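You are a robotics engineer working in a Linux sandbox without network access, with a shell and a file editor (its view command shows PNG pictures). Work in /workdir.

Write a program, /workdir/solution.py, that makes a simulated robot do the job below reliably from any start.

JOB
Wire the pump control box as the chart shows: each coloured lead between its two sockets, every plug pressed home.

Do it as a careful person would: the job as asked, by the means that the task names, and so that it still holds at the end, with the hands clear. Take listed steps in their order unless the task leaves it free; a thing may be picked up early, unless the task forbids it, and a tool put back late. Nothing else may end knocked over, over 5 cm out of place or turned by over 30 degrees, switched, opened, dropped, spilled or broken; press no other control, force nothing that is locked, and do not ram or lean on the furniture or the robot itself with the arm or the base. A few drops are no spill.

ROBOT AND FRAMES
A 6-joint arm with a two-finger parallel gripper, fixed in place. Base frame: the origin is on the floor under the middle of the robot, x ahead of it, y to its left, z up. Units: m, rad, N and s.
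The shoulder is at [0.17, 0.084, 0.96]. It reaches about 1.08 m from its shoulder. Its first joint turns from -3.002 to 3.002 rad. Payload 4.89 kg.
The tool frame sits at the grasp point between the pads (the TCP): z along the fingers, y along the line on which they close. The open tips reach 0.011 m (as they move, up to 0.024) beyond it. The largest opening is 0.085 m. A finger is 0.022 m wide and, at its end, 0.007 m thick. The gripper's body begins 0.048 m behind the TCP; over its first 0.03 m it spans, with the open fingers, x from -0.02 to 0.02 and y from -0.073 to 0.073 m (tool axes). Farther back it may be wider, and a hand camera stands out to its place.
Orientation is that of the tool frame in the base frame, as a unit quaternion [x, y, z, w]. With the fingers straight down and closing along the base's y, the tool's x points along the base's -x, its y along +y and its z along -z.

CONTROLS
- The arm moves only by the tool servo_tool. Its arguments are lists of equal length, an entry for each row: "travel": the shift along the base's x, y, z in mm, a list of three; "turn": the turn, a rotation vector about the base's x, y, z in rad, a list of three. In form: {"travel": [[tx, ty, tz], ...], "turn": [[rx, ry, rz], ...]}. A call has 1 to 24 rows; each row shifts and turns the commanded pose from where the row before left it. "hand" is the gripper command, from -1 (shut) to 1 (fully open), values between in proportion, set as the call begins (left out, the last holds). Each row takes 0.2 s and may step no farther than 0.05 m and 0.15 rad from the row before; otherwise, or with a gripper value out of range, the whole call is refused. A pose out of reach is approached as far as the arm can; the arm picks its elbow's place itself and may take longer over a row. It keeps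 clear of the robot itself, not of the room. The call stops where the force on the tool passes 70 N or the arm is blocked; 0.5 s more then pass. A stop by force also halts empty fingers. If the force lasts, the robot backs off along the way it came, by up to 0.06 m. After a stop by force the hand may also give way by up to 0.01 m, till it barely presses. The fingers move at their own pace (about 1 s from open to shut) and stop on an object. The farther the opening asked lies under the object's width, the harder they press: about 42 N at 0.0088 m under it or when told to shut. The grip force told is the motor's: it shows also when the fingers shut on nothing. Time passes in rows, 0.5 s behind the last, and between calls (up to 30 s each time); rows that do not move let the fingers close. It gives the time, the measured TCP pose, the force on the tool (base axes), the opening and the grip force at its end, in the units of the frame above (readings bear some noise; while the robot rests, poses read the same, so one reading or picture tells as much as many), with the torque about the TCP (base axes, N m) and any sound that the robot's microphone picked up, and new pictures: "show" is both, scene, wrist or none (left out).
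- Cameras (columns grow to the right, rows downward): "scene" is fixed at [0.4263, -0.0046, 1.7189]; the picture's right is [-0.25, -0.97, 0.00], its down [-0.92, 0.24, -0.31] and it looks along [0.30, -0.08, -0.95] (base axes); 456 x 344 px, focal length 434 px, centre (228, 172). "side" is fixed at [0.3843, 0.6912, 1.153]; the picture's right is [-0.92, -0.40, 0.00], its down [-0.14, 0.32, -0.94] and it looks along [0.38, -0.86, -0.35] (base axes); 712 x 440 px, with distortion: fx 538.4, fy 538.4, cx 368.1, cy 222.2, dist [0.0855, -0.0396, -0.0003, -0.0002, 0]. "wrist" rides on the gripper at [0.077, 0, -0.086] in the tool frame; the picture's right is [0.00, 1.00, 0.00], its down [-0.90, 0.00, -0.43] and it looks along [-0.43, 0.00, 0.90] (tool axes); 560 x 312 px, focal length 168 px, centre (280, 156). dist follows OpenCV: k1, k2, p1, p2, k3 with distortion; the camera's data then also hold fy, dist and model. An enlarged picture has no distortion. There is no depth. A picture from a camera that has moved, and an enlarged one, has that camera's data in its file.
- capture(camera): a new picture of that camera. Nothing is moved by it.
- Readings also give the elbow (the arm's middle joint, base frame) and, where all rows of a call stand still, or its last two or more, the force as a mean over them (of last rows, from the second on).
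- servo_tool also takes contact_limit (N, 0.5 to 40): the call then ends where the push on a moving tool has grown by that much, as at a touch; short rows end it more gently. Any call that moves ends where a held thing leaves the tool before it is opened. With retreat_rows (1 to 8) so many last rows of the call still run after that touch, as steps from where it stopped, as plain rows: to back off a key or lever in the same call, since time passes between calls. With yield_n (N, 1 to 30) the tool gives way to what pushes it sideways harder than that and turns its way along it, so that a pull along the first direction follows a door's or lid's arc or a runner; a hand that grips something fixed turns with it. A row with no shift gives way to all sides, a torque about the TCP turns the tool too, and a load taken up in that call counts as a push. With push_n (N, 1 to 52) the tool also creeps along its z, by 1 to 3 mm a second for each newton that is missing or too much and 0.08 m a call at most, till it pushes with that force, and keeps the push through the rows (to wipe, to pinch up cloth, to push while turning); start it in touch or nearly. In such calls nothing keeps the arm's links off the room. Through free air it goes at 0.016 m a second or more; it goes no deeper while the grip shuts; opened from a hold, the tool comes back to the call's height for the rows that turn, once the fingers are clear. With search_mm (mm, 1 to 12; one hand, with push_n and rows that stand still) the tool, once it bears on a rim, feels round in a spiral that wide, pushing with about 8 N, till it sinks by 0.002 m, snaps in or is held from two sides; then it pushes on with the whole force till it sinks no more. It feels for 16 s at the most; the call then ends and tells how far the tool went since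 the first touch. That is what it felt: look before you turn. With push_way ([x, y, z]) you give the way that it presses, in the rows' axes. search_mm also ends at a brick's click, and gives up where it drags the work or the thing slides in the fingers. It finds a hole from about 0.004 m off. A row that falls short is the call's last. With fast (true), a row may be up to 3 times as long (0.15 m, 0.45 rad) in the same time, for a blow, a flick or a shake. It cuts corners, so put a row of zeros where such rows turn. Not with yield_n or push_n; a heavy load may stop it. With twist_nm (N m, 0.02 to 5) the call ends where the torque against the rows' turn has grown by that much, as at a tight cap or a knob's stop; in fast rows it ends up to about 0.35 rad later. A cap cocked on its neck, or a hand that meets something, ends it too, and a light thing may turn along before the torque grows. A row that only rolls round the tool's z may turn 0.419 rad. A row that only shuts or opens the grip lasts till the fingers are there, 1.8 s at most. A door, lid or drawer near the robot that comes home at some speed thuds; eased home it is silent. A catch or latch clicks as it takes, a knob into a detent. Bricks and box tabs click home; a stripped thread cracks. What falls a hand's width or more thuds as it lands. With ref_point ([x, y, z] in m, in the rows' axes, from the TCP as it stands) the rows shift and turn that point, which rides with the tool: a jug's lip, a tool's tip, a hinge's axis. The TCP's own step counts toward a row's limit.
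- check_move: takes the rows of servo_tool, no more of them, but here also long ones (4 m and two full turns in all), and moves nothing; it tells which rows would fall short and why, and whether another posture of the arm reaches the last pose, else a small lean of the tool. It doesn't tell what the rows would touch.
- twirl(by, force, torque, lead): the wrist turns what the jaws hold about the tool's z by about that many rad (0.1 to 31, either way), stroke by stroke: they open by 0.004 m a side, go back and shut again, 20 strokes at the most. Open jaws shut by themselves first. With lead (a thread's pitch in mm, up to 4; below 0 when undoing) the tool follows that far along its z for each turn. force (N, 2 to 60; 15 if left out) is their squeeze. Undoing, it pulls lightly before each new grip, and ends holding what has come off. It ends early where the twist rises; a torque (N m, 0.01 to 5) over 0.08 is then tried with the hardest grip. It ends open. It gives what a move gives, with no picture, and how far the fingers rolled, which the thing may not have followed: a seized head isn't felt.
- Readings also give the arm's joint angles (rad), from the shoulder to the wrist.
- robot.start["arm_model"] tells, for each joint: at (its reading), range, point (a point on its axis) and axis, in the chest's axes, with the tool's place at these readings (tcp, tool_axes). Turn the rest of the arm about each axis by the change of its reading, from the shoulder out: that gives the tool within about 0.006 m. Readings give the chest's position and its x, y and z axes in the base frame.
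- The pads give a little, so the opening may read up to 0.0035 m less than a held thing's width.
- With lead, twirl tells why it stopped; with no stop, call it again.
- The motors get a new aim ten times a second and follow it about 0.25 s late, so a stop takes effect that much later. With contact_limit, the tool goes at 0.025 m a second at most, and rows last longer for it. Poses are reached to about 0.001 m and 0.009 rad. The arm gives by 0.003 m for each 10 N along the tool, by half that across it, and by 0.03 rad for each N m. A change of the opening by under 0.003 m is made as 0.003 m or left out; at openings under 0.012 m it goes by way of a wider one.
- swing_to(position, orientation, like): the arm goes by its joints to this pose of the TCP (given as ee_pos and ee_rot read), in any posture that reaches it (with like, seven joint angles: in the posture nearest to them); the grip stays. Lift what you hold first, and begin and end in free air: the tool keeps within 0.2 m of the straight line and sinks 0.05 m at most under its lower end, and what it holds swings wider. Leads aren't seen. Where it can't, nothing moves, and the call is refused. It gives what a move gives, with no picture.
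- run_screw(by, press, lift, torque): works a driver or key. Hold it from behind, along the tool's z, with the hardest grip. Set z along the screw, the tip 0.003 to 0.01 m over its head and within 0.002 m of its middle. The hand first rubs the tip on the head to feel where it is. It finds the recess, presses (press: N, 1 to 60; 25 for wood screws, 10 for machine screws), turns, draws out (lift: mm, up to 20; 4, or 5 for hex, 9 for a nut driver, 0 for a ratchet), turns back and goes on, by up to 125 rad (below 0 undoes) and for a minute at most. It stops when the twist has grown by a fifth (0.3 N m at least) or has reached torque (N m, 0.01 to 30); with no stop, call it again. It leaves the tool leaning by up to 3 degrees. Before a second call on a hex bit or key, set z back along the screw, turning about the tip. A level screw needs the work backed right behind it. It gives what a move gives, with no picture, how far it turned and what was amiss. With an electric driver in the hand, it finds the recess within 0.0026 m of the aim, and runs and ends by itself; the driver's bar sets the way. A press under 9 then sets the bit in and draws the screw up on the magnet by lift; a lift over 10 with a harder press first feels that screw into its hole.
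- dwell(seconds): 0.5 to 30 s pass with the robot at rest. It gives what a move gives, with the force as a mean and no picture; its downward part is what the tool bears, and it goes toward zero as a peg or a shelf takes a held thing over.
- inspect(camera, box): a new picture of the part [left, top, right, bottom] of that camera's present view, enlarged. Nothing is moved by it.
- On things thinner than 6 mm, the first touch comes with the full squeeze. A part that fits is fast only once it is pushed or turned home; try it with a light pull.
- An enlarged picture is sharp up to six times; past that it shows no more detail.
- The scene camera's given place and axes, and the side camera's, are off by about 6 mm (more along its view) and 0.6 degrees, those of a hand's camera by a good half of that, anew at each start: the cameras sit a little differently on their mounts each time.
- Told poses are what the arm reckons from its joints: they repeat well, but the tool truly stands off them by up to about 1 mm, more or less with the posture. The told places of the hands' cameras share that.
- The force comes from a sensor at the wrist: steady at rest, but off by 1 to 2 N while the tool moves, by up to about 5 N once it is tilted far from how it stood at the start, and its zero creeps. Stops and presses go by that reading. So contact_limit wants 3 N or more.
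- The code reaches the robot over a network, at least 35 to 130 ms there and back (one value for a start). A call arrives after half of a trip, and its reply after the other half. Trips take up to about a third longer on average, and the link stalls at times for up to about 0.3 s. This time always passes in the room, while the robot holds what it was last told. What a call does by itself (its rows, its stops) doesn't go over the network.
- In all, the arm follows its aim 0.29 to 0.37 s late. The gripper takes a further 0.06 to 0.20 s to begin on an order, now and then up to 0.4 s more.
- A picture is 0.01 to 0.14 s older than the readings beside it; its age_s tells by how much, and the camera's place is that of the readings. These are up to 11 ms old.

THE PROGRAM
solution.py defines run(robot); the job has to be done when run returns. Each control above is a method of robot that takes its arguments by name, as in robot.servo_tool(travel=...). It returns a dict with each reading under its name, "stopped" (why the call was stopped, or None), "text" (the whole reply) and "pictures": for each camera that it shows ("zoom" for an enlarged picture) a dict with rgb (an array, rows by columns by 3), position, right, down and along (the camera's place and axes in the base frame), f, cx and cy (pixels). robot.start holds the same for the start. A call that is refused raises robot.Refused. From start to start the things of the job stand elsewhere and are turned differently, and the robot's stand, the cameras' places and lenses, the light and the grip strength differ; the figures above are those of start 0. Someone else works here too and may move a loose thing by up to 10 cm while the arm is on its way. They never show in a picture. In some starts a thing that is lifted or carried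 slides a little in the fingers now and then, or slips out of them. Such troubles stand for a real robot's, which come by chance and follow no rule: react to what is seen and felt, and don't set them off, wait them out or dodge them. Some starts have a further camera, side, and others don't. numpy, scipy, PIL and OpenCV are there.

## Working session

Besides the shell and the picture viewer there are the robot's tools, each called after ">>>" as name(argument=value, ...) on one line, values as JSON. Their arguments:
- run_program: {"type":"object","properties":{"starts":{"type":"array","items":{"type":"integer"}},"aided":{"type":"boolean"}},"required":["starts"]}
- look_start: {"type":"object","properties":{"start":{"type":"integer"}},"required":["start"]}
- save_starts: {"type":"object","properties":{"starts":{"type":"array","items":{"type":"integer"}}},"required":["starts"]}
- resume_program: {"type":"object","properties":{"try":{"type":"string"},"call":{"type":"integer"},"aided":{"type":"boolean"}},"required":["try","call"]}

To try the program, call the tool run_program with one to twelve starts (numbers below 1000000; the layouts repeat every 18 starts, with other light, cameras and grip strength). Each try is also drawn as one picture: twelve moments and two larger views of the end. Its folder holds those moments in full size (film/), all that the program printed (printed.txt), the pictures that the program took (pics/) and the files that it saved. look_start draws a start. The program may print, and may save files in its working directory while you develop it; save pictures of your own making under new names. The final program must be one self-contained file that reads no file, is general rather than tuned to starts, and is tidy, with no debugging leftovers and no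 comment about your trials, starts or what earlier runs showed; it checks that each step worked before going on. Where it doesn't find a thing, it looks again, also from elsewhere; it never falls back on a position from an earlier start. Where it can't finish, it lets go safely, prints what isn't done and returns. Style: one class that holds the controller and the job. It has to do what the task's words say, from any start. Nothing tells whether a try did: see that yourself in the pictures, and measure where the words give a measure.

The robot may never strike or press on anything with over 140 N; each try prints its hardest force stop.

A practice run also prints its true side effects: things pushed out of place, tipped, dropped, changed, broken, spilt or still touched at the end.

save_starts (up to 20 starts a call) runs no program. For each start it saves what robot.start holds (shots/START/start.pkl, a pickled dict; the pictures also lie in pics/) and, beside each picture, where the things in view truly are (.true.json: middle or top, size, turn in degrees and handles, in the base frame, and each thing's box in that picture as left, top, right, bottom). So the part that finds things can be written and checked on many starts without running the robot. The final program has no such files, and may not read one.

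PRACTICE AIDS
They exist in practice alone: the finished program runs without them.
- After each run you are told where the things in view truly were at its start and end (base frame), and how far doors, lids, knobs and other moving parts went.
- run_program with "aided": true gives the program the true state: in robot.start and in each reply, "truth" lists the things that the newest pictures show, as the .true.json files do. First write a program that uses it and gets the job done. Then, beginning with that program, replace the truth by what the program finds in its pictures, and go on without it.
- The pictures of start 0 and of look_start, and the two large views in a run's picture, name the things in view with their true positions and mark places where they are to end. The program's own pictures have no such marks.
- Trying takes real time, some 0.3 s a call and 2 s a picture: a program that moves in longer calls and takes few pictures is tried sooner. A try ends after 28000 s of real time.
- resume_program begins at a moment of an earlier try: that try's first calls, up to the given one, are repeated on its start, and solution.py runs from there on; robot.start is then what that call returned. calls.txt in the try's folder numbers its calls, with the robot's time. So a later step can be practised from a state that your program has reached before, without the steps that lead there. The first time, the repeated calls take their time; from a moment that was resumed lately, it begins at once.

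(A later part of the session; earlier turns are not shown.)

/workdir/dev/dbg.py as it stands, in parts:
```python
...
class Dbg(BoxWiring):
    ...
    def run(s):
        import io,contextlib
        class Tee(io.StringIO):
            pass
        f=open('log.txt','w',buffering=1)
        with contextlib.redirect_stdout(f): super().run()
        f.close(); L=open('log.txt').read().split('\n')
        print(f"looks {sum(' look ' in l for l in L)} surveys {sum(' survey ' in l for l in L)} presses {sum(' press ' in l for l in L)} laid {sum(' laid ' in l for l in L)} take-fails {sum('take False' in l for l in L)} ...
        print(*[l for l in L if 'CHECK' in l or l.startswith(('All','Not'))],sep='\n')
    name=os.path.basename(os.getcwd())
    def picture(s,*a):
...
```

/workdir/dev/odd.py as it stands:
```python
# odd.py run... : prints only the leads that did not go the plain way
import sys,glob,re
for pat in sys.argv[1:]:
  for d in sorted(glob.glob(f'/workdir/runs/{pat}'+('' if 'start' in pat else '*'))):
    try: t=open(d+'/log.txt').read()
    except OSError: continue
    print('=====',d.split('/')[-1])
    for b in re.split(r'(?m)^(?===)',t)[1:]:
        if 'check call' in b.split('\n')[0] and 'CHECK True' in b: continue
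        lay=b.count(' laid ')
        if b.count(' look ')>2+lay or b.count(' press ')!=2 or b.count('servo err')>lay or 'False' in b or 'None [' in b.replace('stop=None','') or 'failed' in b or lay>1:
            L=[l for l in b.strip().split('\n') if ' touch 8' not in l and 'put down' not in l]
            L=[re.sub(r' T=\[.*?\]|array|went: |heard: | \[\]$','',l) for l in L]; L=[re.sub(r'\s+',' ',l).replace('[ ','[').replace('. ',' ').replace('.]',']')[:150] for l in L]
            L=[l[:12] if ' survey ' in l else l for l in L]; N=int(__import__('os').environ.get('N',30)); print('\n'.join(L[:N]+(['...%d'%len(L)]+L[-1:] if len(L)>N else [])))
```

>>> run_program(starts=[8,13,11,14])

```text
start 8: the program ran to its end; ended at 710 s after 434 calls; force stops 0; side effects: none; picture: runs/024_start8/film.png
truly, at the start (base frame, m): brown lead middle [0.757, 0.37, 0.743]; brown plug middle [0.793, 0.318, 0.746], turned 15.0 degrees; brown plug middle [0.752, 0.307, 0.746], turned 15.0 degrees; red lead middle [0.702, 0.372, 0.743]; red plug middle [0.704, 0.308, 0.746], turned -18.0 degrees; red plug middle [0.664, 0.321, 0.746], turned -18.0 degrees; blue lead middle [0.506, 0.248, 0.745]; blue plug middle [0.52, 0.185, 0.746], turned -3.0 degrees; blue plug middle [0.478, 0.187, 0.746], turned -3.0 degrees; green lead middle [0.521, 0.343, 0.742]; green plug middle [0.52, 0.247, 0.746], turned -13.0 degrees; green plug middle [0.479, 0.257, 0.746], turned -13.0 degrees; black lead middle [0.765, -0.152, 0.743]; black plug middle [0.755, -0.089, 0.746], turned 29.0 degrees; black plug middle [0.718, -0.109, 0.746], turned 29.0 degrees; orange lead middle [0.643, -0.206, 0.743]
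truly, at the end (base frame, m): brown lead middle [0.727, 0.169, 0.854]; brown plug middle [0.723, 0.142, 0.794], turned -158.0 degrees; brown plug middle [0.721, 0.196, 0.794], turned -172.0 degrees; red lead middle [0.728, 0.08, 0.854]; red plug middle [0.723, 0.056, 0.794], turned -145.0 degrees; red plug middle [0.723, 0.104, 0.794], turned -157.0 degrees; blue lead middle [0.656, 0.158, 0.855]; blue plug middle [0.643, 0.126, 0.794], turned -161.0 degrees; blue plug middle [0.665, 0.196, 0.794], turned -172.0 degrees; green lead middle [0.622, 0.077, 0.834]; green plug middle [0.602, -0.036, 0.794], turned -48.0 degrees; green plug middle [0.609, 0.196, 0.794], turned 113.0 degrees; black lead middle [0.73, -0.009, 0.854]; black plug middle [0.723, 0.018, 0.794], turned 26.0 degrees; black plug middle [0.728, -0.036, 0.794], turned 37.0 degrees; orange lead middle [0.674, 0.008, 0.855]
looks 14 surveys 1 presses 14 laid 0 take-fails 0 no-partner 0 freed 0 again 0 pops 0 servo 0 travel 0
#433 CHECK True bla:1.5 bla:0.1 bla:1.6 bla:0.1 red:2.2 red:0.6 red:2.0 red:0.3 bro:1.6 bro:0.2 bro:1.7 bro:0.3 ora:1.8 ora:0.2 ora:2.0 ora:0.2 blu:1.3 blu:-0.1 blu:0.8 pur:1.2 pur:-0.0 pur:1.1 pur:0.1 gre:0.7 gre:1.2 gre:-0.3
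All leads are wired as the chart shows.

start 13: the program ran to its end; ended at 791 s after 461 calls; force stops 0; side effects: none; picture: runs/024_start13/film.png
truly, at the start (base frame, m): brown lead middle [0.915, 0.28, 0.743]; brown plug middle [0.949, 0.226, 0.746], turned 12.0 degrees; brown plug middle [0.908, 0.217, 0.746], turned 12.0 degrees; red lead middle [0.776, 0.289, 0.743]; red plug middle [0.824, 0.248, 0.746], turned 30.0 degrees; red plug middle [0.788, 0.226, 0.746], turned 30.0 degrees; blue lead middle [0.723, 0.295, 0.745]; blue plug middle [0.726, 0.226, 0.747], turned -19.0 degrees; blue plug middle [0.687, 0.243, 0.746], turned -12.0 degrees; green lead middle [0.723, 0.25, 0.742]; green plug middle [0.743, 0.159, 0.746], turned 1.0 degrees; green plug middle [0.702, 0.156, 0.746], turned -2.0 degrees; black lead middle [0.924, -0.25, 0.743]; black plug middle [0.912, -0.187, 0.746], turned 30.0 degrees; black plug middle [0.876, -0.208, 0.746], turned 30.0 degrees; orange lead middle [0.754, -0.338, 0.743]
truly, at the end (base frame, m): brown lead middle [0.828, 0.068, 0.854]; brown plug middle [0.823, 0.042, 0.794], turned -159.0 degrees; brown plug middle [0.822, 0.096, 0.794], turned -172.0 degrees; red lead middle [0.828, -0.02, 0.854]; red plug middle [0.823, -0.044, 0.794], turned -140.0 degrees; red plug middle [0.823, 0.004, 0.794], turned -158.0 degrees; blue lead middle [0.761, 0.058, 0.855]; blue plug middle [0.744, 0.026, 0.794], turned 167.0 degrees; blue plug middle [0.766, 0.096, 0.794], turned 157.0 degrees; green lead middle [0.719, -0.021, 0.847]; green plug middle [0.709, 0.096, 0.794], turned -83.0 degrees; green plug middle [0.702, -0.137, 0.794], turned 18.0 degrees; black lead middle [0.829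, -0.109, 0.854]; black plug middle [0.823, -0.082, 0.794], turned 25.0 degrees; black plug middle [0.828, -0.136, 0.794], turned 37.0 degrees; orange lead middle [0.775, -0.091, 0.854]
looks 16 surveys 1 presses 14 laid 2 take-fails 0 no-partner 0 freed 0 again 0 pops 0 servo 3 travel 0
#460 CHECK True bla:1.0 bla:1.2 bla:0.3 red:1.5 red:0.3 red:1.4 red:0.1 bro:1.3 bro:0.2 bro:1.5 bro:-0.2 ora:1.7 ora:0.9 ora:1.5 ora:0.5 blu:1.3 blu:0.0 blu:1.1 blu:0.4 pur:0.8 pur:0.9 gre:1.1 gre:-0.2 gre:0.9
All leads are wired as the chart shows.

start 11: the program ran to its end; ended at 796 s after 463 calls; force stops 0; side effects: none; picture: runs/024_start11/film.png
truly, at the start (base frame, m): brown lead middle [0.801, 0.403, 0.743]; brown plug middle [0.801, 0.34, 0.746], turned -19.0 degrees; brown plug middle [0.762, 0.353, 0.746], turned -19.0 degrees; red lead middle [0.7, 0.335, 0.743]; red plug middle [0.715, 0.274, 0.746], turned -6.0 degrees; red plug middle [0.673, 0.278, 0.746], turned -6.0 degrees; blue lead middle [0.6, 0.359, 0.743]; blue plug middle [0.62, 0.296, 0.746], turned -1.0 degrees; blue plug middle [0.578, 0.297, 0.746], turned -1.0 degrees; green lead middle [0.508, 0.286, 0.742]; green plug middle [0.51, 0.19, 0.746], turned -11.0 degrees; green plug middle [0.469, 0.199, 0.746], turned -11.0 degrees; black lead middle [0.802, -0.132, 0.743]; black plug middle [0.788, -0.07, 0.746], turned 32.0 degrees; black plug middle [0.752, -0.093, 0.746], turned 33.0 degrees; orange lead middle [0.639, -0.188, 0.743]
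truly, at the end (base frame, m): brown lead middle [0.727, 0.169, 0.854]; brown plug middle [0.723, 0.142, 0.794], turned -161.0 degrees; brown plug middle [0.721, 0.196, 0.794], turned -172.0 degrees; red lead middle [0.728, 0.081, 0.854]; red plug middle [0.723, 0.056, 0.794], turned -137.0 degrees; red plug middle [0.723, 0.104, 0.794], turned -157.0 degrees; blue lead middle [0.658, 0.159, 0.855]; blue plug middle [0.643, 0.126, 0.794], turned 180.0 degrees; blue plug middle [0.665, 0.196, 0.794], turned 172.0 degrees; green lead middle [0.59, 0.08, 0.822]; green plug middle [0.609, 0.195, 0.794], turned 173.0 degrees; green plug middle [0.602, -0.036, 0.794], turned -83.0 degrees; black lead middle [0.729, -0.008, 0.853]; black plug middle [0.723, 0.018, 0.794], turned 43.0 degrees; black plug middle [0.728, -0.036, 0.794], turned 52.0 degrees; orange lead middle [0.677, 0.008, 0.854]
looks 18 surveys 1 presses 16 laid 1 take-fails 0 no-partner 0 freed 1 again 0 pops 1 servo 4 travel 1
#462 CHECK True bla:1.2 bla:-0.0 bla:1.0 bla:-0.2 red:1.5 red:0.1 red:1.5 red:0.2 bro:1.0 bro:0.3 bro:1.2 bro:0.1 ora:1.4 ora:-0.4 ora:1.2 ora:-0.1 blu:0.2 blu:0.6 pur:0.3 pur:0.2 gre:0.4 gre:-0.1
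All leads are wired as the chart shows.

start 14: the program ran to its end; ended at 738 s after 433 calls; force stops 0; side effects: none; picture: runs/024_start14/film.png
truly, at the start (base frame, m): brown lead middle [1.003, 0.281, 0.743]; brown plug middle [1.018, 0.219, 0.746], turned -6.0 degrees; brown plug middle [0.977, 0.223, 0.746], turned -6.0 degrees; red lead middle [0.808, 0.319, 0.743]; red plug middle [0.816, 0.256, 0.746], turned -12.0 degrees; red plug middle [0.775, 0.264, 0.746], turned -12.0 degrees; blue lead middle [0.602, 0.196, 0.743]; blue plug middle [0.605, 0.13, 0.746], turned -16.0 degrees; blue plug middle [0.564, 0.141, 0.746], turned -16.0 degrees; green lead middle [0.729, 0.299, 0.742]; green plug middle [0.727, 0.204, 0.746], turned -14.0 degrees; green plug middle [0.687, 0.214, 0.746], turned -14.0 degrees; black lead middle [0.893, -0.216, 0.743]; black plug middle [0.878, -0.154, 0.746], turned 33.0 degrees; black plug middle [0.843, -0.177, 0.746], turned 33.0 degrees; orange lead middle [0.746, -0.214, 0.743]
truly, at the end (base frame, m): brown lead middle [0.829, 0.117, 0.854]; brown plug middle [0.824, 0.092, 0.794], turned -159.0 degrees; brown plug middle [0.822, 0.146, 0.794], turned -173.0 degrees; red lead middle [0.828, 0.03, 0.854]; red plug middle [0.823, 0.006, 0.794], turned -135.0 degrees; red plug middle [0.823, 0.054, 0.794], turned -158.0 degrees; blue lead middle [0.761, 0.109, 0.855]; blue plug middle [0.743, 0.076, 0.794], turned -161.0 degrees; blue plug middle [0.765, 0.146, 0.794], turned 172.0 degrees; green lead middle [0.72, 0.026, 0.849]; green plug middle [0.709, 0.146, 0.794], turned 112.0 degrees; green plug middle [0.702, -0.086, 0.794], turned 131.0 degrees; black lead middle [0.83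, -0.06, 0.854]; black plug middle [0.823, -0.032, 0.794], turned 23.0 degrees; black plug middle [0.828, -0.086, 0.794], turned 22.0 degrees; orange lead middle [0.771, -0.049, 0.857]
looks 16 surveys 1 presses 14 laid 2 take-fails 0 no-partner 0 freed 0 again 0 pops 0 servo 2 travel 0
#432 CHECK True bla:0.9 bla:1.1 bla:0.4 red:1.2 red:0.2 red:1.0 bro:1.1 bro:0.1 bro:1.3 bro:0.0 ora:1.3 ora:0.6 ora:1.0 ora:0.5 blu:0.9 blu:0.5 pur:0.4 pur:0.2 gre:0.4 gre:0.4
All leads are wired as the chart shows.
```

```bash
cd /workdir; python3 dev/odd.py 024
```

```text
===== 024_start11
== 024_start11_orange call 180
#184 look orange [-24 -204 -36] (70, 50) ['1.05 (-35 -188 -36|-0.22 -0.98 0.00)', '1.04 (6 -197 -36|-0.22 -0.98 0.00)']
#188 servo err 1.6 t=325.1 at=[-40.6 -216 -19.1] F=[-2.7, -3.2, 0.4] open=0.0254 stop=TOUCH
#189 take True [-35 -188 -36] 35 -13 4.2 0.0121
#194 partner (([38., 27., -55]), ([0.01, 0.01, 1 ]))
 seat motor START 75 spot [-21 -48 0]
#201 press 22 354.2 [16.2 -115.9 -0.7] 22.1 ['snap']
#208 look orange [-21 -48 22] (22, 13) ['0.96 (-20 -56 8|0.42 0.03 0.91)']
#213 take True [-20 -56 8] 35 -6 6.3 0.0133
 seat capacitor C 0 spot [-21 -48 0]
#218 press 22 382.5 [-26.6 -47.1 -0.8] 20.2 ['snap']
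#226 rise True ora:-0.1 ora:-0.1
DONE orange True 392.6
== 024_start11_blue call 226
#230 look blue [-78 219 -36] (70, 50) ['1.05 (-92 206 -36|0.00 1.00 0.00)', '1.05 (-50 205 -36|0.00 1.00 0.00)']
#235 take True [-92 206 -36] 35 0 5.0 0.0121
#240 partner (([11., -29., -34]), ([-0.14, -0.15, 0.98]))
 seat mains N -30 spot [-24 48 0]
#247 press 22 437.6 [-4.3 115.2 1.2] 20.4 ['snap']
#254 travel failed [-144.2 -10.6 113.1] -1
#256 look blue [-24 48 22] (22, 13) ['0.50 (-10 80 -2|-0.93 0.33 -0.17)']
#260 look blue [-24 48 22] (62, 45) ['0.81 (-12 84 -26|-0.10 -0.18 0.98)']
#260 FREE blue mains N
#264 look blue [-5 116 12] (22, 13) ['1.00 (-5 116 -0|0.02 0.01 1.00)']
#269 take True [-5 116 -0] 35 -90 5.2 0.0129
#270 servo err 0.5 t=470.5 at=[-4.4 115.5 69.4] F=[0.2, 0.9, -1.4] open=0.0129 stop=None ['pop']
#276 partner (([69., -7., -52]), ([-0.39, -0.14, 0.91]))
 seat mains N -90 spot [-15 30 0]
#283 press 22 496.4 [-4.6 115.8 -2.5] 18.7 ['snap']
#291 look blue [-15 30 22] (22, 13) ['1.00 (-15 68 9|-0.08 0.06 0.99)']
#296 take True [-15 68 9] 35 3 5.6 0.0133
 seat capacitor A 0 spot [-15 30 0]
#301 press 22 524.8 [-26.1 45.2 -1.4] 20.4 ['snap']
#309 rise True blu:-0.0 blu:-0.0
DONE blue True 535.2
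== 024_start11_green call 355
#359 look green [-187 117 -36] (70, 50) ['1.06 (-204 108 -36|0.19 0.98 0.00)', '1.06 (-163 99 -36|0.19 0.98 0.00)']
#364 take True [-204 108 -36] 35 -11 6.0 0.0121
#370 partner (([45., 20., -213]), ([-0.11, 0.06, 0.99]))
 seat motor E 75 spot [-183 -45 -42]
#377 press 22 669.2 [-67.5 -117 1.2] 21.2 ['snap']
#384 look green [-183 -45 -20] (70, 50) ['1.06 (-183 20 -36|0.26 -0.97 0.00)']
#388 servo err 2.3 t=688.2 at=[-174.2 -5.9 -16.8] F=[-1.2, -3.2, -0.3] open=0.0254 stop=TOUCH
#389 take True [-183 20 -36] 45 15 3.5 0.0121
 seat mains E -75 spot [-183 -45 -42]
#394 press 22 701.4 [-60.7 116 8.6] 23.4
#400 press 22 710.2 [-59.7 112.5 -0.7] 22.1 ['snap']
#408 rise True gre:0.3 gre:0.1
DONE green True 721.0
===== 024_start13
== 024_start13_blue call 228
#232 look blue [-58 252 -36] (70, 50) ['1.06 (-87 252 -36|0.21 0.98 0.00)', '1.06 (-48 236 -36|0.22 0.98 0.00)']
#236 servo err 2.6 t=410.9 at=[-81.1 280.1 -15.8] F=[2.3, -0.5, 0.1] open=0.0248 stop=TOUCH
#237 take True [-87 252 -36] 35 -12 3.0 0.012
#241 servo err 26.4 t=424.1 at=[-79.5 260.2 -35.3] F=[3.1, -0.1, -0.7] open=0.012 stop=TOUCH
#243 laid (-80 260 -36|-0.00 1.00 0.00) -1.0
#247 look blue [-80 272 -36] (70, 50) ['1.06 (-71 264 -36|-0.23 0.97 0.00)']
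#252 take True [-71 264 -36] 35 13 5.4 0.012
#257 partner (([15., -30., -33]), ([-0.23, -0.12, 0.96]))
 seat mains N -45 spot [-27 48 0]
#264 press 22 472.5 [-4.9 116.1 0.5] 20.8 ['snap']
#273 look blue [-27 48 22] (22, 13) ['1.00 (-29 54 10|0.06 0.29 0.96)']
#278 take True [-29 54 10] 35 -3 5.1 0.0127
 seat capacitor A 0 spot [-27 48 0]
#283 press 22 499.9 [-26.1 46.3 0.1] 22.1 ['snap']
#291 rise True blu:0.4 blu:0.4
DONE blue True 510.2
===== 024_start14
===== 024_start8
```

```bash
cd /workdir; python3 - <<'EOF'
s=open('/workdir/dev/dbg.py').read()
s=s.replace("""print(*[l for l in L if 'CHECK' in l or l.startswith(('All','Not'))],sep='\\n')""","""print(*[l[:16] if 'CHECK' in l else l for l in L if 'CHECK' in l or l.startswith(('All','Not'))])""")
open('/workdir/dev/dbg.py','w').write(s)
EOF
```

```text
(no output)
```

>>> run_program(starts=[7,9,12,15,16,17])

```text
start 7: the program ran to its end; ended at 1114 s after 615 calls; force stops 0; side effects: none; picture: runs/025_start7/film.png
truly, at the start (base frame, m): brown lead middle [0.994, 0.277, 0.743]; brown plug middle [1.011, 0.215, 0.746], turned -4.0 degrees; brown plug middle [0.969, 0.218, 0.746], turned -4.0 degrees; red lead middle [0.861, 0.375, 0.743]; red plug middle [0.877, 0.313, 0.746], turned -5.0 degrees; red plug middle [0.835, 0.317, 0.746], turned -5.0 degrees; blue lead middle [0.758, 0.405, 0.743]; blue plug middle [0.778, 0.342, 0.746], turned -1.0 degrees; blue plug middle [0.736, 0.343, 0.746], turned 0.0 degrees; green lead middle [0.622, 0.282, 0.742]; green plug middle [0.677, 0.204, 0.746], turned 22.0 degrees; green plug middle [0.639, 0.188, 0.746], turned 23.0 degrees; black lead middle [0.937, -0.208, 0.743]; black plug middle [0.953, -0.146, 0.746], turned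 6.0 degrees; black plug middle [0.911, -0.15, 0.746], turned 6.0 degrees; orange lead middle [0.812, -0.26, 0.743]
truly, at the end (base frame, m): brown lead middle [0.877, 0.169, 0.854]; brown plug middle [0.873, 0.142, 0.794], turned -155.0 degrees; brown plug middle [0.871, 0.196, 0.794], turned -125.0 degrees; red lead middle [0.878, 0.08, 0.854]; red plug middle [0.873, 0.056, 0.794], turned -148.0 degrees; red plug middle [0.873, 0.104, 0.794], turned -157.0 degrees; blue lead middle [0.81, 0.159, 0.855]; blue plug middle [0.793, 0.126, 0.794], turned -170.0 degrees; blue plug middle [0.815, 0.196, 0.794], turned 173.0 degrees; green lead middle [0.774, 0.079, 0.832]; green plug middle [0.752, -0.036, 0.794], turned -55.0 degrees; green plug middle [0.759, 0.196, 0.794], turned 128.0 degrees; black lead middle [0.88, -0.009, 0.854]; black plug middle [0.873, 0.018, 0.794], turned 28.0 degrees; black plug middle [0.878, -0.036, 0.794], turned 37.0 degrees; orange lead middle [0.825, 0.006, 0.855]
looks 30 surveys 5 presses 14 laid 4 take-fails 8 no-partner 0 freed 0 again 0 pops 0 servo 6 travel 0
#614 CHECK True  All leads are wired as the chart shows.

start 9: the program ran to its end; ended at 1071 s after 639 calls; force stops 0; side effects: none; picture: runs/025_start9/film.png
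truly, at the start (base frame, m): brown lead middle [0.809, 0.247, 0.743]; brown plug middle [0.791, 0.186, 0.746], turned -35.0 degrees; brown plug middle [0.757, 0.21, 0.746], turned -35.0 degrees; red lead middle [0.699, 0.335, 0.743]; red plug middle [0.709, 0.272, 0.746], turned -10.0 degrees; red plug middle [0.668, 0.28, 0.746], turned -10.0 degrees; blue lead middle [0.596, 0.32, 0.743]; blue plug middle [0.622, 0.259, 0.746], turned 4.0 degrees; blue plug middle [0.58, 0.256, 0.746], turned 4.0 degrees; green lead middle [0.523, 0.278, 0.742]; green plug middle [0.518, 0.183, 0.746], turned -15.0 degrees; green plug middle [0.477, 0.194, 0.746], turned -15.0 degrees; black lead middle [0.855, -0.197, 0.743]; black plug middle [0.866, -0.134, 0.746], turned 9.0 degrees; black plug middle [0.825, -0.14, 0.746], turned 9.0 degrees; orange lead middle [0.681, -0.232, 0.743]
truly, at the end (base frame, m): brown lead middle [0.725, 0.117, 0.853]; brown plug middle [0.723, 0.092, 0.794], turned 111.0 degrees; brown plug middle [0.721, 0.146, 0.794], turned 143.0 degrees; red lead middle [0.727, 0.03, 0.854]; red plug middle [0.723, 0.006, 0.794], turned -145.0 degrees; red plug middle [0.723, 0.054, 0.794], turned -157.0 degrees; blue lead middle [0.66, 0.11, 0.855]; blue plug middle [0.643, 0.076, 0.794], turned -161.0 degrees; blue plug middle [0.665, 0.146, 0.794], turned 173.0 degrees; green lead middle [0.622, 0.029, 0.831]; green plug middle [0.602, -0.086, 0.794], turned -34.0 degrees; green plug middle [0.609, 0.146, 0.794], turned 128.0 degrees; black lead middle [0.73, -0.058, 0.854]; black plug middle [0.723, -0.032, 0.794], turned 25.0 degrees; black plug middle [0.728, -0.086, 0.794], turned 37.0 degrees; orange lead middle [0.671, -0.05, 0.857]
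looks 43 surveys 5 presses 16 laid 2 take-fails 0 no-partner 1 freed 1 again 0 pops 0 servo 2 travel 1
#638 CHECK True  All leads are wired as the chart shows.

start 12: the program ran to its end; ended at 959 s after 542 calls; force stops 0; side effects: none; picture: runs/025_start12/film.png
truly, at the start (base frame, m): brown lead middle [0.812, 0.338, 0.743]; brown plug middle [0.814, 0.274, 0.746], turned -18.0 degrees; brown plug middle [0.774, 0.287, 0.746], turned -18.0 degrees; red lead middle [0.702, 0.346, 0.743]; red plug middle [0.713, 0.284, 0.746], turned -9.0 degrees; red plug middle [0.672, 0.29, 0.746], turned -9.0 degrees; blue lead middle [0.537, 0.205, 0.743]; blue plug middle [0.526, 0.14, 0.746], turned -28.0 degrees; blue plug middle [0.49, 0.159, 0.746], turned -27.0 degrees; green lead middle [0.473, 0.392, 0.742]; green plug middle [0.545, 0.33, 0.746], turned 36.0 degrees; green plug middle [0.511, 0.305, 0.746], turned 36.0 degrees; black lead middle [0.776, -0.278, 0.743]; black plug middle [0.772, -0.214, 0.746], turned 23.0 degrees; black plug middle [0.733, -0.23, 0.746], turned 23.0 degrees; orange lead middle [0.684, -0.229, 0.743]
truly, at the end (base frame, m): brown lead middle [0.73, 0.118, 0.854]; brown plug middle [0.724, 0.092, 0.794], turned -159.0 degrees; brown plug middle [0.722, 0.145, 0.794], turned -173.0 degrees; red lead middle [0.729, 0.03, 0.854]; red plug middle [0.723, 0.006, 0.794], turned -137.0 degrees; red plug middle [0.724, 0.054, 0.794], turned -157.0 degrees; blue lead middle [0.66, 0.109, 0.855]; blue plug middle [0.643, 0.076, 0.794], turned -175.0 degrees; blue plug middle [0.665, 0.145, 0.794], turned 173.0 degrees; green lead middle [0.614, 0.03, 0.852]; green plug middle [0.602, -0.086,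 0.794], turned -70.0 degrees; green plug middle [0.609, 0.146, 0.794], turned 93.0 degrees; black lead middle [0.731, -0.059, 0.854]; black plug middle [0.723, -0.032, 0.794], turned 27.0 degrees; black plug middle [0.728, -0.086, 0.794], turned 37.0 degrees; orange lead middle [0.673, -0.044, 0.856]
looks 18 surveys 1 presses 23 laid 1 take-fails 0 no-partner 0 freed 1 again 0 pops 1 servo 3 travel 4
#541 CHECK True  All leads are wired as the chart shows.

start 15: the program ran to its end; ended at 913 s after 518 calls; force stops 0; side effects: none; picture: runs/025_start15/film.png
truly, at the start (base frame, m): brown lead middle [0.834, 0.211, 0.743]; brown plug middle [0.835, 0.147, 0.746], turned -18.0 degrees; brown plug middle [0.795, 0.16, 0.746], turned -18.0 degrees; red lead middle [0.674, 0.207, 0.743]; red plug middle [0.712, 0.156, 0.746], turned 17.0 degrees; red plug middle [0.671, 0.144, 0.746], turned 17.0 degrees; blue lead middle [0.493, 0.101, 0.743]; blue plug middle [0.526, 0.044, 0.746], turned 12.0 degrees; blue plug middle [0.485, 0.035, 0.746], turned 12.0 degrees; green lead middle [0.446, 0.235, 0.742]; green plug middle [0.506, 0.158, 0.746], turned 26.0 degrees; green plug middle [0.465, 0.144, 0.746], turned 28.0 degrees; black lead middle [0.763, -0.352, 0.743]; black plug middle [0.77, -0.289, 0.746], turned 13.0 degrees; black plug middle [0.729, -0.298, 0.746], turned 12.0 degrees; orange lead middle [0.644, -0.357, 0.743]
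truly, at the end (base frame, m): brown lead middle [0.726, 0.017, 0.854]; brown plug middle [0.723, -0.008, 0.794], turned -158.0 degrees; brown plug middle [0.721, 0.046, 0.794], turned -171.0 degrees; red lead middle [0.726, -0.07, 0.854]; red plug middle [0.723, -0.094, 0.794], turned -131.0 degrees; red plug middle [0.723, -0.046, 0.794], turned -157.0 degrees; blue lead middle [0.66, 0.009, 0.855]; blue plug middle [0.643, -0.024, 0.794], turned -160.0 degrees; blue plug middle [0.665, 0.046, 0.794], turned -172.0 degrees; green lead middle [0.625, -0.072, 0.846]; green plug middle [0.609, 0.046, 0.794], turned 113.0 degrees; green plug middle [0.602, -0.186, 0.794], turned 145.0 degrees; black lead middle [0.717, -0.16, 0.852]; black plug middle [0.723, -0.132, 0.794], turned 12.0 degrees; black plug middle [0.728, -0.186, 0.794], turned 23.0 degrees; orange lead middle [0.674, -0.143, 0.855]
looks 16 surveys 1 presses 28 laid 2 take-fails 0 no-partner 0 freed 0 again 0 pops 0 servo 2 travel 0
#517 CHECK True  All leads are wired as the chart shows.

start 16: the program ran to its end; ended at 820 s after 484 calls; force stops 0; side effects: none; picture: runs/025_start16/film.png
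truly, at the start (base frame, m): brown lead middle [0.798, 0.287, 0.743]; brown plug middle [0.833, 0.233, 0.746], turned 14.0 degrees; brown plug middle [0.793, 0.223, 0.746], turned 14.0 degrees; red lead middle [0.692, 0.351, 0.743]; red plug middle [0.723, 0.295, 0.746], turned 10.0 degrees; red plug middle [0.682, 0.288, 0.746], turned 10.0 degrees; blue lead middle [0.503, 0.2, 0.743]; blue plug middle [0.519, 0.136, 0.746], turned -4.0 degrees; blue plug middle [0.477, 0.14, 0.746], turned -4.0 degrees; green lead middle [0.591, 0.311, 0.742]; green plug middle [0.602, 0.217, 0.746], turned -6.0 degrees; green plug middle [0.56, 0.221, 0.746], turned -6.0 degrees; black lead middle [0.76, -0.234, 0.743]; black plug middle [0.795, -0.18, 0.746], turned -14.0 degrees; black plug middle [0.754, -0.17, 0.746], turned -14.0 degrees; orange lead middle [0.639, -0.261, 0.743]
truly, at the end (base frame, m): brown lead middle [0.728, 0.119, 0.854]; brown plug middle [0.724, 0.092, 0.794], turned -161.0 degrees; brown plug middle [0.721, 0.146, 0.794], turned -172.0 degrees; red lead middle [0.727, 0.031, 0.854]; red plug middle [0.723, 0.006, 0.794], turned -134.0 degrees; red plug middle [0.723, 0.054, 0.794], turned -158.0 degrees; blue lead middle [0.657, 0.109, 0.855]; blue plug middle [0.643, 0.076, 0.794], turned 162.0 degrees; blue plug middle [0.665, 0.146, 0.794], turned 160.0 degrees; green lead middle [0.621, 0.029, 0.848]; green plug middle [0.609, 0.147, 0.794], turned 112.0 degrees; green plug middle [0.602, -0.086, 0.794], turned 150.0 degrees; black lead middle [0.728, -0.058, 0.854]; black plug middle [0.723, -0.032, 0.794], turned 60.0 degrees; black plug middle [0.727, -0.086, 0.794], turned 37.0 degrees; orange lead middle [0.673, -0.042, 0.855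]
looks 20 surveys 1 presses 16 laid 0 take-fails 0 no-partner 2 freed 2 again 0 pops 2 servo 2 travel 2
#483 CHECK True  All leads are wired as the chart shows.

start 17: the program ran to its end; ended at 796 s after 483 calls; force stops 0; side effects: none; picture: runs/025_start17/film.png
truly, at the start (base frame, m): brown lead middle [0.41, 0.817, 0.743]; brown plug middle [0.47, 0.794, 0.746], turned 50.0 degrees; brown plug middle [0.442, 0.761, 0.746], turned 50.0 degrees; red lead middle [0.347, 0.781, 0.743]; red plug middle [0.398, 0.743, 0.746], turned 34.0 degrees; red plug middle [0.363, 0.719, 0.746], turned 34.0 degrees; blue lead middle [0.348, 0.683, 0.743]; blue plug middle [0.409, 0.66, 0.746], turned 51.0 degrees; blue plug middle [0.383, 0.627, 0.746], turned 51.0 degrees; green lead middle [0.271, 0.678, 0.742]; green plug middle [0.315, 0.594, 0.746], turned 15.0 degrees; green plug middle [0.274, 0.583, 0.746], turned 15.0 degrees; black lead middle [0.835, 0.351, 0.743]; black plug middle [0.799, 0.404, 0.746], turned 53.0 degrees; black plug middle [0.774, 0.37, 0.746], turned 53.0 degrees; orange lead middle [0.62, 0.265, 0.743]
truly, at the end (base frame, m): brown lead middle [0.537, 0.635, 0.854]; brown plug middle [0.552, 0.612, 0.794], turned -116.0 degrees; brown plug middle [0.513, 0.649, 0.794], turned -128.0 degrees; red lead middle [0.6, 0.574, 0.854]; red plug middle [0.613, 0.551, 0.794], turned -88.0 degrees; red plug middle [0.58, 0.585, 0.794], turned -112.0 degrees; blue lead middle [0.496, 0.579, 0.854]; blue plug middle [0.507, 0.544, 0.794], turned -142.0 degrees; blue plug middle [0.473, 0.609, 0.794], turned -158.0 degrees; green lead middle [0.524, 0.493, 0.85]; green plug middle [0.434, 0.57, 0.794],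 turned 157.0 degrees; green plug middle [0.593, 0.4, 0.794], turned -172.0 degrees; black lead middle [0.664, 0.511, 0.854]; black plug middle [0.64, 0.524, 0.794], turned 69.0 degrees; black plug middle [0.682, 0.489, 0.794], turned 82.0 degrees; orange lead middle [0.614, 0.483, 0.855]
looks 16 surveys 1 presses 15 laid 2 take-fails 0 no-partner 0 freed 0 again 0 pops 0 servo 2 travel 0
#482 CHECK True  All leads are wired as the chart shows.
```

```bash
cd /workdir; N=24 python3 dev/odd.py 025
```

```text
===== 025_start12
== 025_start12_brown call 118
#122 look brown [116 254 -36] (70, 50) ['1.02 (99 246 -36|0.30 0.95 0.00)', '1.00 (139 233 -36|0.30 0.95 0.00)']
#127 take True [99 246 -36] 75 -17 6.0 0.0119
#131 servo err 27.0 t=234.1 at=[80.8 240.1 -34.9] F=[0.0, 0.0, 1.4] open=0.0119 stop=TOUCH
#133 laid (80 240 -36|-0.00 1.00 0.00) -1.0
#137 look brown [80 252 -36] (70, 50) ['0.99 (83 242 -36|-0.10 0.99 0.00)']
#142 take True [83 242 -36] 35 6 6.0 0.0119
#147 partner (([10., -28., -28]), ([-0.18, -0.16, 0.97]))
 seat mains L -15 spot [54 60 0]
#154 press 22 282.4 [51.5 116.2 0.1] 22.0 ['snap']
#163 look brown [54 60 22] (22, 13) ['0.98 (66 66 10|-0.33 0.07 0.94)']
#168 take True [66 66 10] 35 -1 5.8 0.0122
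 seat switch IN 0 spot [54 60 0]
#173 press 22 310.3 [54.4 62.7 4.4] 21.8
#174 press 30 312.7 [53.8 62.6 0.1] 29.4 ['snap']
#183 rise True bro:0.4 bro:0.4
DONE brown True 323.5
== 025_start12_blue call 242
#246 look blue [-156 118 -36] (70, 50) ['1.05 (-186 118 -36|0.44 0.90 0.00)', '1.02 (-150 99 -36|0.47 0.88 0.00)']
#251 take True [-186 118 -36] 45 -26 5.8 0.0119
#256 partner (([10., -31., -35]), ([-0.02, -0.19, 0.98]))
 seat mains N -30 spot [-24 48 0]
#263 press 22 469.0 [-5.1 116 0.8] 22.2 ['snap']
#269 travel failed [-144.2 -10.6 113.1] -1
#271 look blue [-24 48 22] (22, 13) ['1.00 (-22 52 10|0.10 0.24 0.97)']
#276 take True [-22 52 10] 35 -3 6.5 0.0129
 seat capacitor A 0 spot [-24 48 0]
#281 press 22 497.1 [-26.8 46.3 0.8] 21.7 ['snap']
#289 rise True blu:0.6 blu:0.3
DONE blue True 506.9
== 025_start12_green call 337
#341 look green [-149 284 -36] (70, 50) ['1.06 (-119 290 -36|-0.60 0.80 0.00)', '1.06 (-153 266 -36|-0.60 0.80 0.00)', '0.71 (-126 294 -29|-0.64 0.23 
#346 take True [-119 290 -36] 35 37 5.7 0.0119
#352 partner (([33., 43., -220]), ([-0.39, -0.13, 0.91]))
 seat mains E -90 spot [-192 63 -42]
#359 press 22 647.9 [-61.7 116.1 0.5] 22.4 ['snap']
#367 look green [-192 63 -20] (70, 50) ['1.00 (-180 81 -35|0.89 -0.12 0.43)']
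#372 take True [-180 81 -35] 35 46 5.8 0.0119
 seat motor E 75 spot [-192 63 -42]
#377 press 22 679.7 [-67.5 -113.8 3.6] 21.8
#382 press 22 687.5 [-66.6 -112.3 2.6] 21.0
#388 press 22 696.4 [-67.8 -120.1 2.7] 21.3
#393 press 22 704.5 [-65.3 -108.8 2.9] 23.9
#398 press 22 713.0 [-69.6 -125.5 -0.1] 19.8
#403 press 22 721.3 [-64.7 -105.4 3.2] 21.6
#408 press 22 745.0 [-73 -128.1 -0.1] 22.1
#411 servo err 72.2 t=748.6 at=[-74.2 -126.3 -0 ] F=[-1.1, 1.5, 1.2] open=0.0119 stop=TOUCH
#415 travel failed [-188.2 -57.4 103.6] -1
#415 travel failed [-172.1 -65.2 125.4] 0.6382692888574312
#417 look green [-68 -116 12] (22, 13) ['0.97 (-79 -131 7|0.31 0.95 0.02)']
#417 FREE green mains E
#417 travel failed [-166.8 64.4 123.4] -1
#421 look green [-61 116 12] (22, 13) ['1.00 (-61 116 1|0.01 -0.01 1.00)']
#426 take True [-61 116 1] 35 -88 6.3 0.0119
...34
DONE green True 855.3
===== 025_start15
== 025_start15_black call 21
#25 look black [86 -224 -36] (70, 50) ['1.06 (56 -217 -36|0.21 -0.98 0.00)', '1.05 (97 -208 -36|0.21 -0.98 0.00)']
#31 take True [56 -217 -36] 45 12 5.5 0.012
#36 partner (([27., 29., -38]), ([-0.04, 0.18, 0.98]))
 seat motor COM 45 spot [54 -60 0]
#43 press 22 72.2 [58.6 -116 9.5] 22.0
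#49 press 22 80.6 [61.5 -112.4 6.6] 23.3
#55 press 22 89.1 [55.4 -118.5 8.8] 22.2
#62 press 22 98.7 [64.6 -110.8 8.7] 23.6
#67 press 22 106.6 [53.3 -121.1 7.6] 22.2
#73 press 22 115.6 [67.2 -107.1 7.5] 20.9
#79 press 22 139.7 [54 -120.9 5.3] 21.4
#86 servo err 34.0 t=157.2 at=[60.4 -339.9 -27.5] F=[2.8, -0.6, 2.8] open=0.012 stop=TOUCH
#88 laid (60 -340 -36|-0.50 -0.87 0.00) 1.0
#92 look black [54 -350 -36] (70, 50) ['1.06 (123 -396 -36|-0.83 -0.56 0.00)', '1.00 (60 -341 -32|-0.47 -0.86 -0.19)']
#97 take True [123 -396 -36] 35 -56 5.7 0.012
#102 partner (([13., -35., -39]), ([0.29, -0.11, 0.95]))
 seat overload OUT 0 spot [60 -117 0]
#109 press 22 207.2 [54.9 -62.4 9.7] 21.4
#115 press 22 215.6 [59.4 -62.3 8.3] 21.7
#122 press 22 225.0 [51.7 -61.7 6.6] 19.6
#129 press 22 234.9 [63 -62 5] 21.0
#136 press 22 244.7 [46.4 -62.5 3.8] 21.1
#143 press 22 254.6 [67 -61.3 0.9] 21.0
...38
DONE black True 378.9
===== 025_start16
== 025_start16_blue call 213
#217 look blue [-180 109 -36] (70, 50) ['1.06 (-152 94 -36|0.08 1.00 0.00)', '1.06 (-194 97 -36|0.07 1.00 0.00)']
#222 take True [-194 97 -36] 35 -4 5.4 0.012
#227 partner (([9., -31., -34]), ([-0.11, -0.17, 0.98]))
 seat mains N -30 spot [-27 48 0]
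#234 press 22 404.2 [-4.9 115.2 1.3] 21.3 ['snap']
#240 travel failed [-147.2 -10.6 113.1] -1
#242 look blue [-27 48 22] (22, 13) ['0.64 (-14 83 -25|-0.07 -0.21 0.97)']
#246 look blue [-27 48 22] (62, 45) ['0.79 (-13 82 -26|-0.14 -0.15 0.98)']
#246 FREE blue mains N
#250 look blue [-5 116 12] (22, 13) ['1.00 (-6 116 1|0.01 0.00 1.00)']
#255 take True [-6 116 1] 35 -89 5.5 0.0127
#256 servo err 0.4 t=436.7 at=[-5.4 115.7 70.7] F=[-1.5, 0.5, -1.3] open=0.0127 stop=None ['pop']
#265 partner None
 seat mains N -90 spot [-15 30 0]
#272 press 22 468.2 [-4.9 115.8 0.3] 22.2 ['snap']
#280 look blue [-15 30 22] (22, 13) ['0.47 (-42 86 6|-0.16 -0.20 0.97)']
#284 look blue [-15 30 22] (62, 45) ['0.74 (-14 83 -26|-0.11 -0.19 0.98)']
#284 FREE blue mains N
#288 look blue [-5 116 12] (22, 13) ['1.00 (-6 116 1|0.01 -0.00 1.00)']
#293 take True [-6 116 1] 35 -83 6.2 0.0125
#294 servo err 1.1 t=501.0 at=[-5.7 116.7 70.5] F=[-0.9, 0.2, -1.1] open=0.0125 stop=None ['pop']
#302 partner None
 seat mains N -90 spot [-36 30 0]
...32
DONE blue True 567.9
===== 025_start17
== 025_start17_orange call 199
#203 look orange [-146 -166 -36] (70, 50) ['1.05 (-160 -153 -36|-0.08 -1.00 0.00)', '1.05 (-118 -156 -36|-0.06 -1.00 0.00)']
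#208 take True [-160 -153 -36] 35 -5 5.7 0.012
#213 partner (([35., 27., -52]), ([0.02, 0.05, 1 ]))
 seat motor START 75 spot [-21 -48 0]
#220 press 22 377.3 [15.8 -116.1 -0.5] 21.3 ['snap']
#228 look orange [-21 -48 22] (22, 13) ['0.92 (-21 -55 10|0.37 -0.01 0.93)']
#233 take True [-21 -55 10] 35 -2 5.9 0.0127
 seat capacitor C 0 spot [-21 -48 0]
#238 press 22 404.2 [-25.5 -46.7 4.6] 21.3
#239 press 30 406.5 [-26.1 -46.8 -1.2] 29.3 ['snap']
#248 rise True ora:0.8 ora:0.8
DONE orange True 416.9
===== 025_start7
== 025_start7_black call 21
#25 look black [91 -231 -36] (70, 50) ['1.05 (89 -218 -36|0.09 -1.00 0.00)', '1.04 (130 -214 -36|0.09 -1.00 0.00)']
#31 take True [89 -218 -36] 75 5 5.8 0.0121
#35 servo err 26.9 t=63.3 at=[-80.2 -200.5 -35.5] F=[0.8, -0.4, 0.1] open=0.0121 stop=TOUCH
#37 laid (-80 -200 -36|-0.50 -0.86 0.00) 1.0
#41 look black [-86 -210 -36] (70, 50) ['0.69 (-97 -230 -36|0.52 0.86 0.00)']
#50 survey b
#54 look black [-86 -214 -36] (70, 50) ['1.00 (-78 -204 -36|-0.64 -0.76 0.00)']
#60 take True [-78 -204 -36] 35 -40 5.9 0.0121
#65 partner (([9., 27., -30]), ([-0.05, 0.22, 0.97]))
 seat motor COM 15 spot [54 -60 0]
#70 servo err 0.7 t=142.7 at=[58 -115.5 12 ] F=[-0.1, 0.8, -1.5] open=0.0121 stop=TOUCH
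#72 press 22 147.3 [58 -115 2.2] 21.3 ['snap']
#81 look black [54 -60 22] (22, 13) ['1.00 (60 -70 10|-0.15 -0.04 0.99)']
#86 take True [60 -70 10] 35 -4 5.9 0.0128
 seat overload OUT 0 spot [54 -60 0]
#91 press 22 176.5 [54 -61 -0.9] 21.2 ['snap']
#100 rise True bla:0.3 bla:0.4
DONE black True 187.4
== 025_start7_brown call 164
#168 look brown [177 137 -36] (70, 50) ['1.00 (149 126 -36|0.06 1.00 0.00)', '0.95 (191 124 -36|0.06 1.00 0.00)']
#173 take False [149 126 -36] 120 -3 0.0257
#177 look brown [164 138 -36] (70, 50) ['0.98 (190 124 -36|0.06 1.00 0.00)', '0.87 (149 127 -36|0.06 1.00 0.00)']
#182 take False [190 124 -36] 105 -4 0.0257
#186 look brown [177 137 -36] (70, 50) ['0.86 (148 127 -36|0.06 1.00 0.00)', '0.86 (190 124 -36|0.06 1.00 0.00)']
#191 take False [148 127 -36] 120 -4 0.0257
#195 look brown [163 138 -36] (70, 50) ['0.86 (190 124 -36|0.06 1.00 0.00)', '0.75 (149 126 -36|0.06 1.00 0.00)']
#200 take False [190 124 -36] 120 -3 0.0257
#204 look brown [177 137 -36] (70, 50) ['0.74 (149 127 -36|0.06 1.00 0.00)', '0.73 (190 124 -36|0.06 1.00 0.00)']
#209 take False [190 124 -36] 105 -4 0.0257
#213 look brown [163 138 -36] (70, 50) ['0.74 (149 127 -36|0.06 1.00 0.00)']
#218 take False [149 127 -36] 120 -3 0.0257
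#222 look brown [150 139 -36] (70, 50) ['0.66 (148 127 -36|0.06 1.00 0.00)']
#231 survey 
#235 look brown [177 137 -36] (70, 50) ['0.63 (149 127 -36|0.06 1.00 0.00)']
#241 take False [148 127 -36] 120 -4 0.0252
#245 look brown [149 139 -36] (70, 50) ['0.60 (190 124 -36|0.06 1.00 0.00)']
#254 survey 
#258 look brown [177 137 -36] (70, 50) ['0.62 (190 124 -36|0.06 1.00 0.00)']
#264 take False [190 124 -36] 120 -4 0.0245
#268 look brown [191 136 -36] (70, 50) ['0.59 (156 162 -36|-0.35 -0.94 0.00)']
#277 survey 
#281 look brown [163 138 -36] (70, 50) ['0.51 (149 127 -36|0.06 1.00 0.00)']
...41
DONE brown True 669.1
== 025_start7_purple call 451
#455 look purple [-188 -140 -36] (70, 50) ['1.06 (-158 -143 -36|-0.51 -0.86 0.00)', '1.06 (-194 -122 -36|-0.51 -0.86 0.00)']
#460 take True [-158 -143 -36] 35 -31 6.5 0.0121
#466 partner (([7., -42., -75]), ([-0.12, -0.14, 0.98]))
 seat motor MAIN 90 spot [-177 -69 -42]
#473 press 22 886.1 [-25.4 -116.7 1.7] 21.3 ['snap']
#481 look purple [-177 -69 -20] (70, 50) ['0.97 (-147 -81 -13|0.96 0.08 0.26)']
#485 servo err 2.1 t=905.2 at=[-125.7 -89.9 11.7] F=[-0.2, -1.0, 1.5] open=0.0248 stop=TOUCH
#486 take True [-147 -81 -13] 45 70 3.8 0.0128
 seat capacitor B 0 spot [-177 -69 -42]
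#491 press 22 917.9 [-26.7 0.8 -1.3] 21.4 ['snap']
#500 rise True pur:0.3 pur:0.9
DONE purple True 928.9
===== 025_start9
== 025_start9_black call 21
#25 look black [58 -93 6] (22, 13) ['0.59 (104 -56 -34|0.91 0.31 -0.29)']
#29 look black [58 -93 6] (62, 45) ['0.65 (36 -89 -2|1.00 -0.01 0.05)']
#37 survey b
#41 look black [109 -63 -36] (70, 50) ['0.60 (96 -93 -12|0.01 0.99 0.15)']
#45 look black [109 63 -36] (70, 55) ['0.69 (94 144 -7|0.29 -0.84 -0.45)']
#49 look black [109 63 -36] (38, 26) ['0.59 (134 138 -36|-0.99 0.12 0.00)']
#53 look black [87 137 6] (70, 55) ['0.74 (97 144 -16|0.00 -0.96 0.30)']
#57 look black [97 132 -13] (22, 13)
#61 look black [97 132 -13] (62, 45) ['0.54 (96 140 -11|-0.60 0.04 0.80)']
#69 survey b
#73 look black [86 137 6] (70, 55) ['0.67 (95 145 -10|-0.05 -1.00 0.08)']
#77 look black [86 137 6] (38, 26) ['0.57 (14 90 -4|-0.28 -0.44 0.85)']
#81 look black [108 77 -36] (70, 55) ['0.62 (96 147 -14|0.12 -0.99 -0.04)']
#85 look black [108 77 -36] (38, 26) ['0.61 (69 2 -34|-0.85 -0.07 0.52)']
#89 look black [57 -93 6] (70, 55) ['0.52 (108 -85 -36|0.10 0.99 0.00)']
#93 look black [57 -93 6] (38, 26) ['0.63 (29 -22 -13|-0.64 0.34 0.69)']
#97 look black [19 84 6] (70, 55) ['0.64 (92 95 -9|-0.05 -0.97 0.25)']
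#101 look black [19 84 6] (38, 26) ['0.59 (13 86 -13|-0.41 -0.44 0.80)']
#105 look black [109 -63 -36] (70, 50) ['0.73 (38 -90 -2|0.97 0.09 0.21)']
#109 look black [50 -89 0] (22, 13) ['0.46 (-9 -88 3|0.92 0.28 -0.26)']
#113 look black [50 -89 0] (62, 45) ['0.60 (18 -90 -1|0.98 0.07 -0.16)']
#121 survey 
#125 look black [87 137 6] (70, 55) ['0.61 (92 142 -6|0.40 -0.68 -0.62)']
...41
DONE black True 335.8
== 025_start9_brown call 248
#252 look brown [98 172 -36] (70, 50) ['0.96 (80 170 -36|0.57 0.82 0.00)', '0.84 (114 146 -36|0.57 0.82 0.00)']
#257 take True [80 170 -36] 45 -35 5.9 0.012
#262 partner (([17., -29., -34]), ([0.28, -0.22, 0.93]))
 seat mains L -15 spot [54 60 0]
#269 press 22 455.0 [54.1 116 2.9] 18.1
#270 press 30 457.3 [54.6 116 -3.2] 29.3
#284 FREE brown mains L
#284 rise False bro:inf bro:inf
#288 look brown [51 116 12] (22, 13)
#292 look brown [51 116 12] (62, 45) ['0.89 (68 104 11|0.85 0.47 -0.22)', '0.72 (121 49 -13|0.69 0.42 -0.59)']
#297 take True [68 104 11] 75 171 5.7 0.012
#301 servo err 27.5 t=504.5 at=[60.3 200.5 -34.7] F=[-0.1, 0.9, 2.0] open=0.012 stop=TOUCH
#303 laid (60 200 -36|0.00 1.00 0.00) -1.0
#307 look brown [60 212 -36] (70, 50) ['0.93 (62 202 -36|-0.10 0.99 0.00)']
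#312 take True [62 202 -36] 35 6 4.7 0.012
#320 partner None
 seat mains L -60 spot [72 69 0]
#327 press 22 554.4 [51.4 115.5 0.3] 19.2 ['snap']
#336 look brown [72 69 22] (22, 13) ['0.93 (41 61 9|-0.39 0.37 0.84)']
#341 take True [41 61 9] 35 47 5.3 0.0123
 seat switch IN 0 spot [72 69 0]
#346 press 22 583.4 [54.3 61.5 -0.7] 21.7 ['snap']
#355 rise True bro:0.3 bro:0.3
...25
DONE brown True 593.9
== 025_start9_blue call 419
#423 look blue [-62 228 -36] (70, 50) ['1.06 (-90 215 -36|-0.08 1.00 0.00)', '1.06 (-48 218 -36|-0.07 1.00 0.00)']
#428 take True [-90 215 -36] 35 5 5.9 0.012
#433 partner (([7., -27., -33]), ([0.33, -0.28, 0.9 ]))
 seat mains N -30 spot [-27 48 0]
#440 press 22 757.5 [-4.4 115.6 2 ] 20.8 ['snap']
#446 travel failed [-147.2 -10.6 113.1] -1
#448 look blue [-27 48 22] (22, 13) ['1.00 (-20 45 9|0.10 0.32 0.94)']
#453 take True [-20 45 9] 35 1 5.5 0.0129
 seat capacitor A 0 spot [-27 48 0]
#458 press 22 784.6 [-26 45.7 -1.3] 21.3 ['snap']
#466 rise True blu:0.1 blu:0.2
DONE blue True 794.7
```

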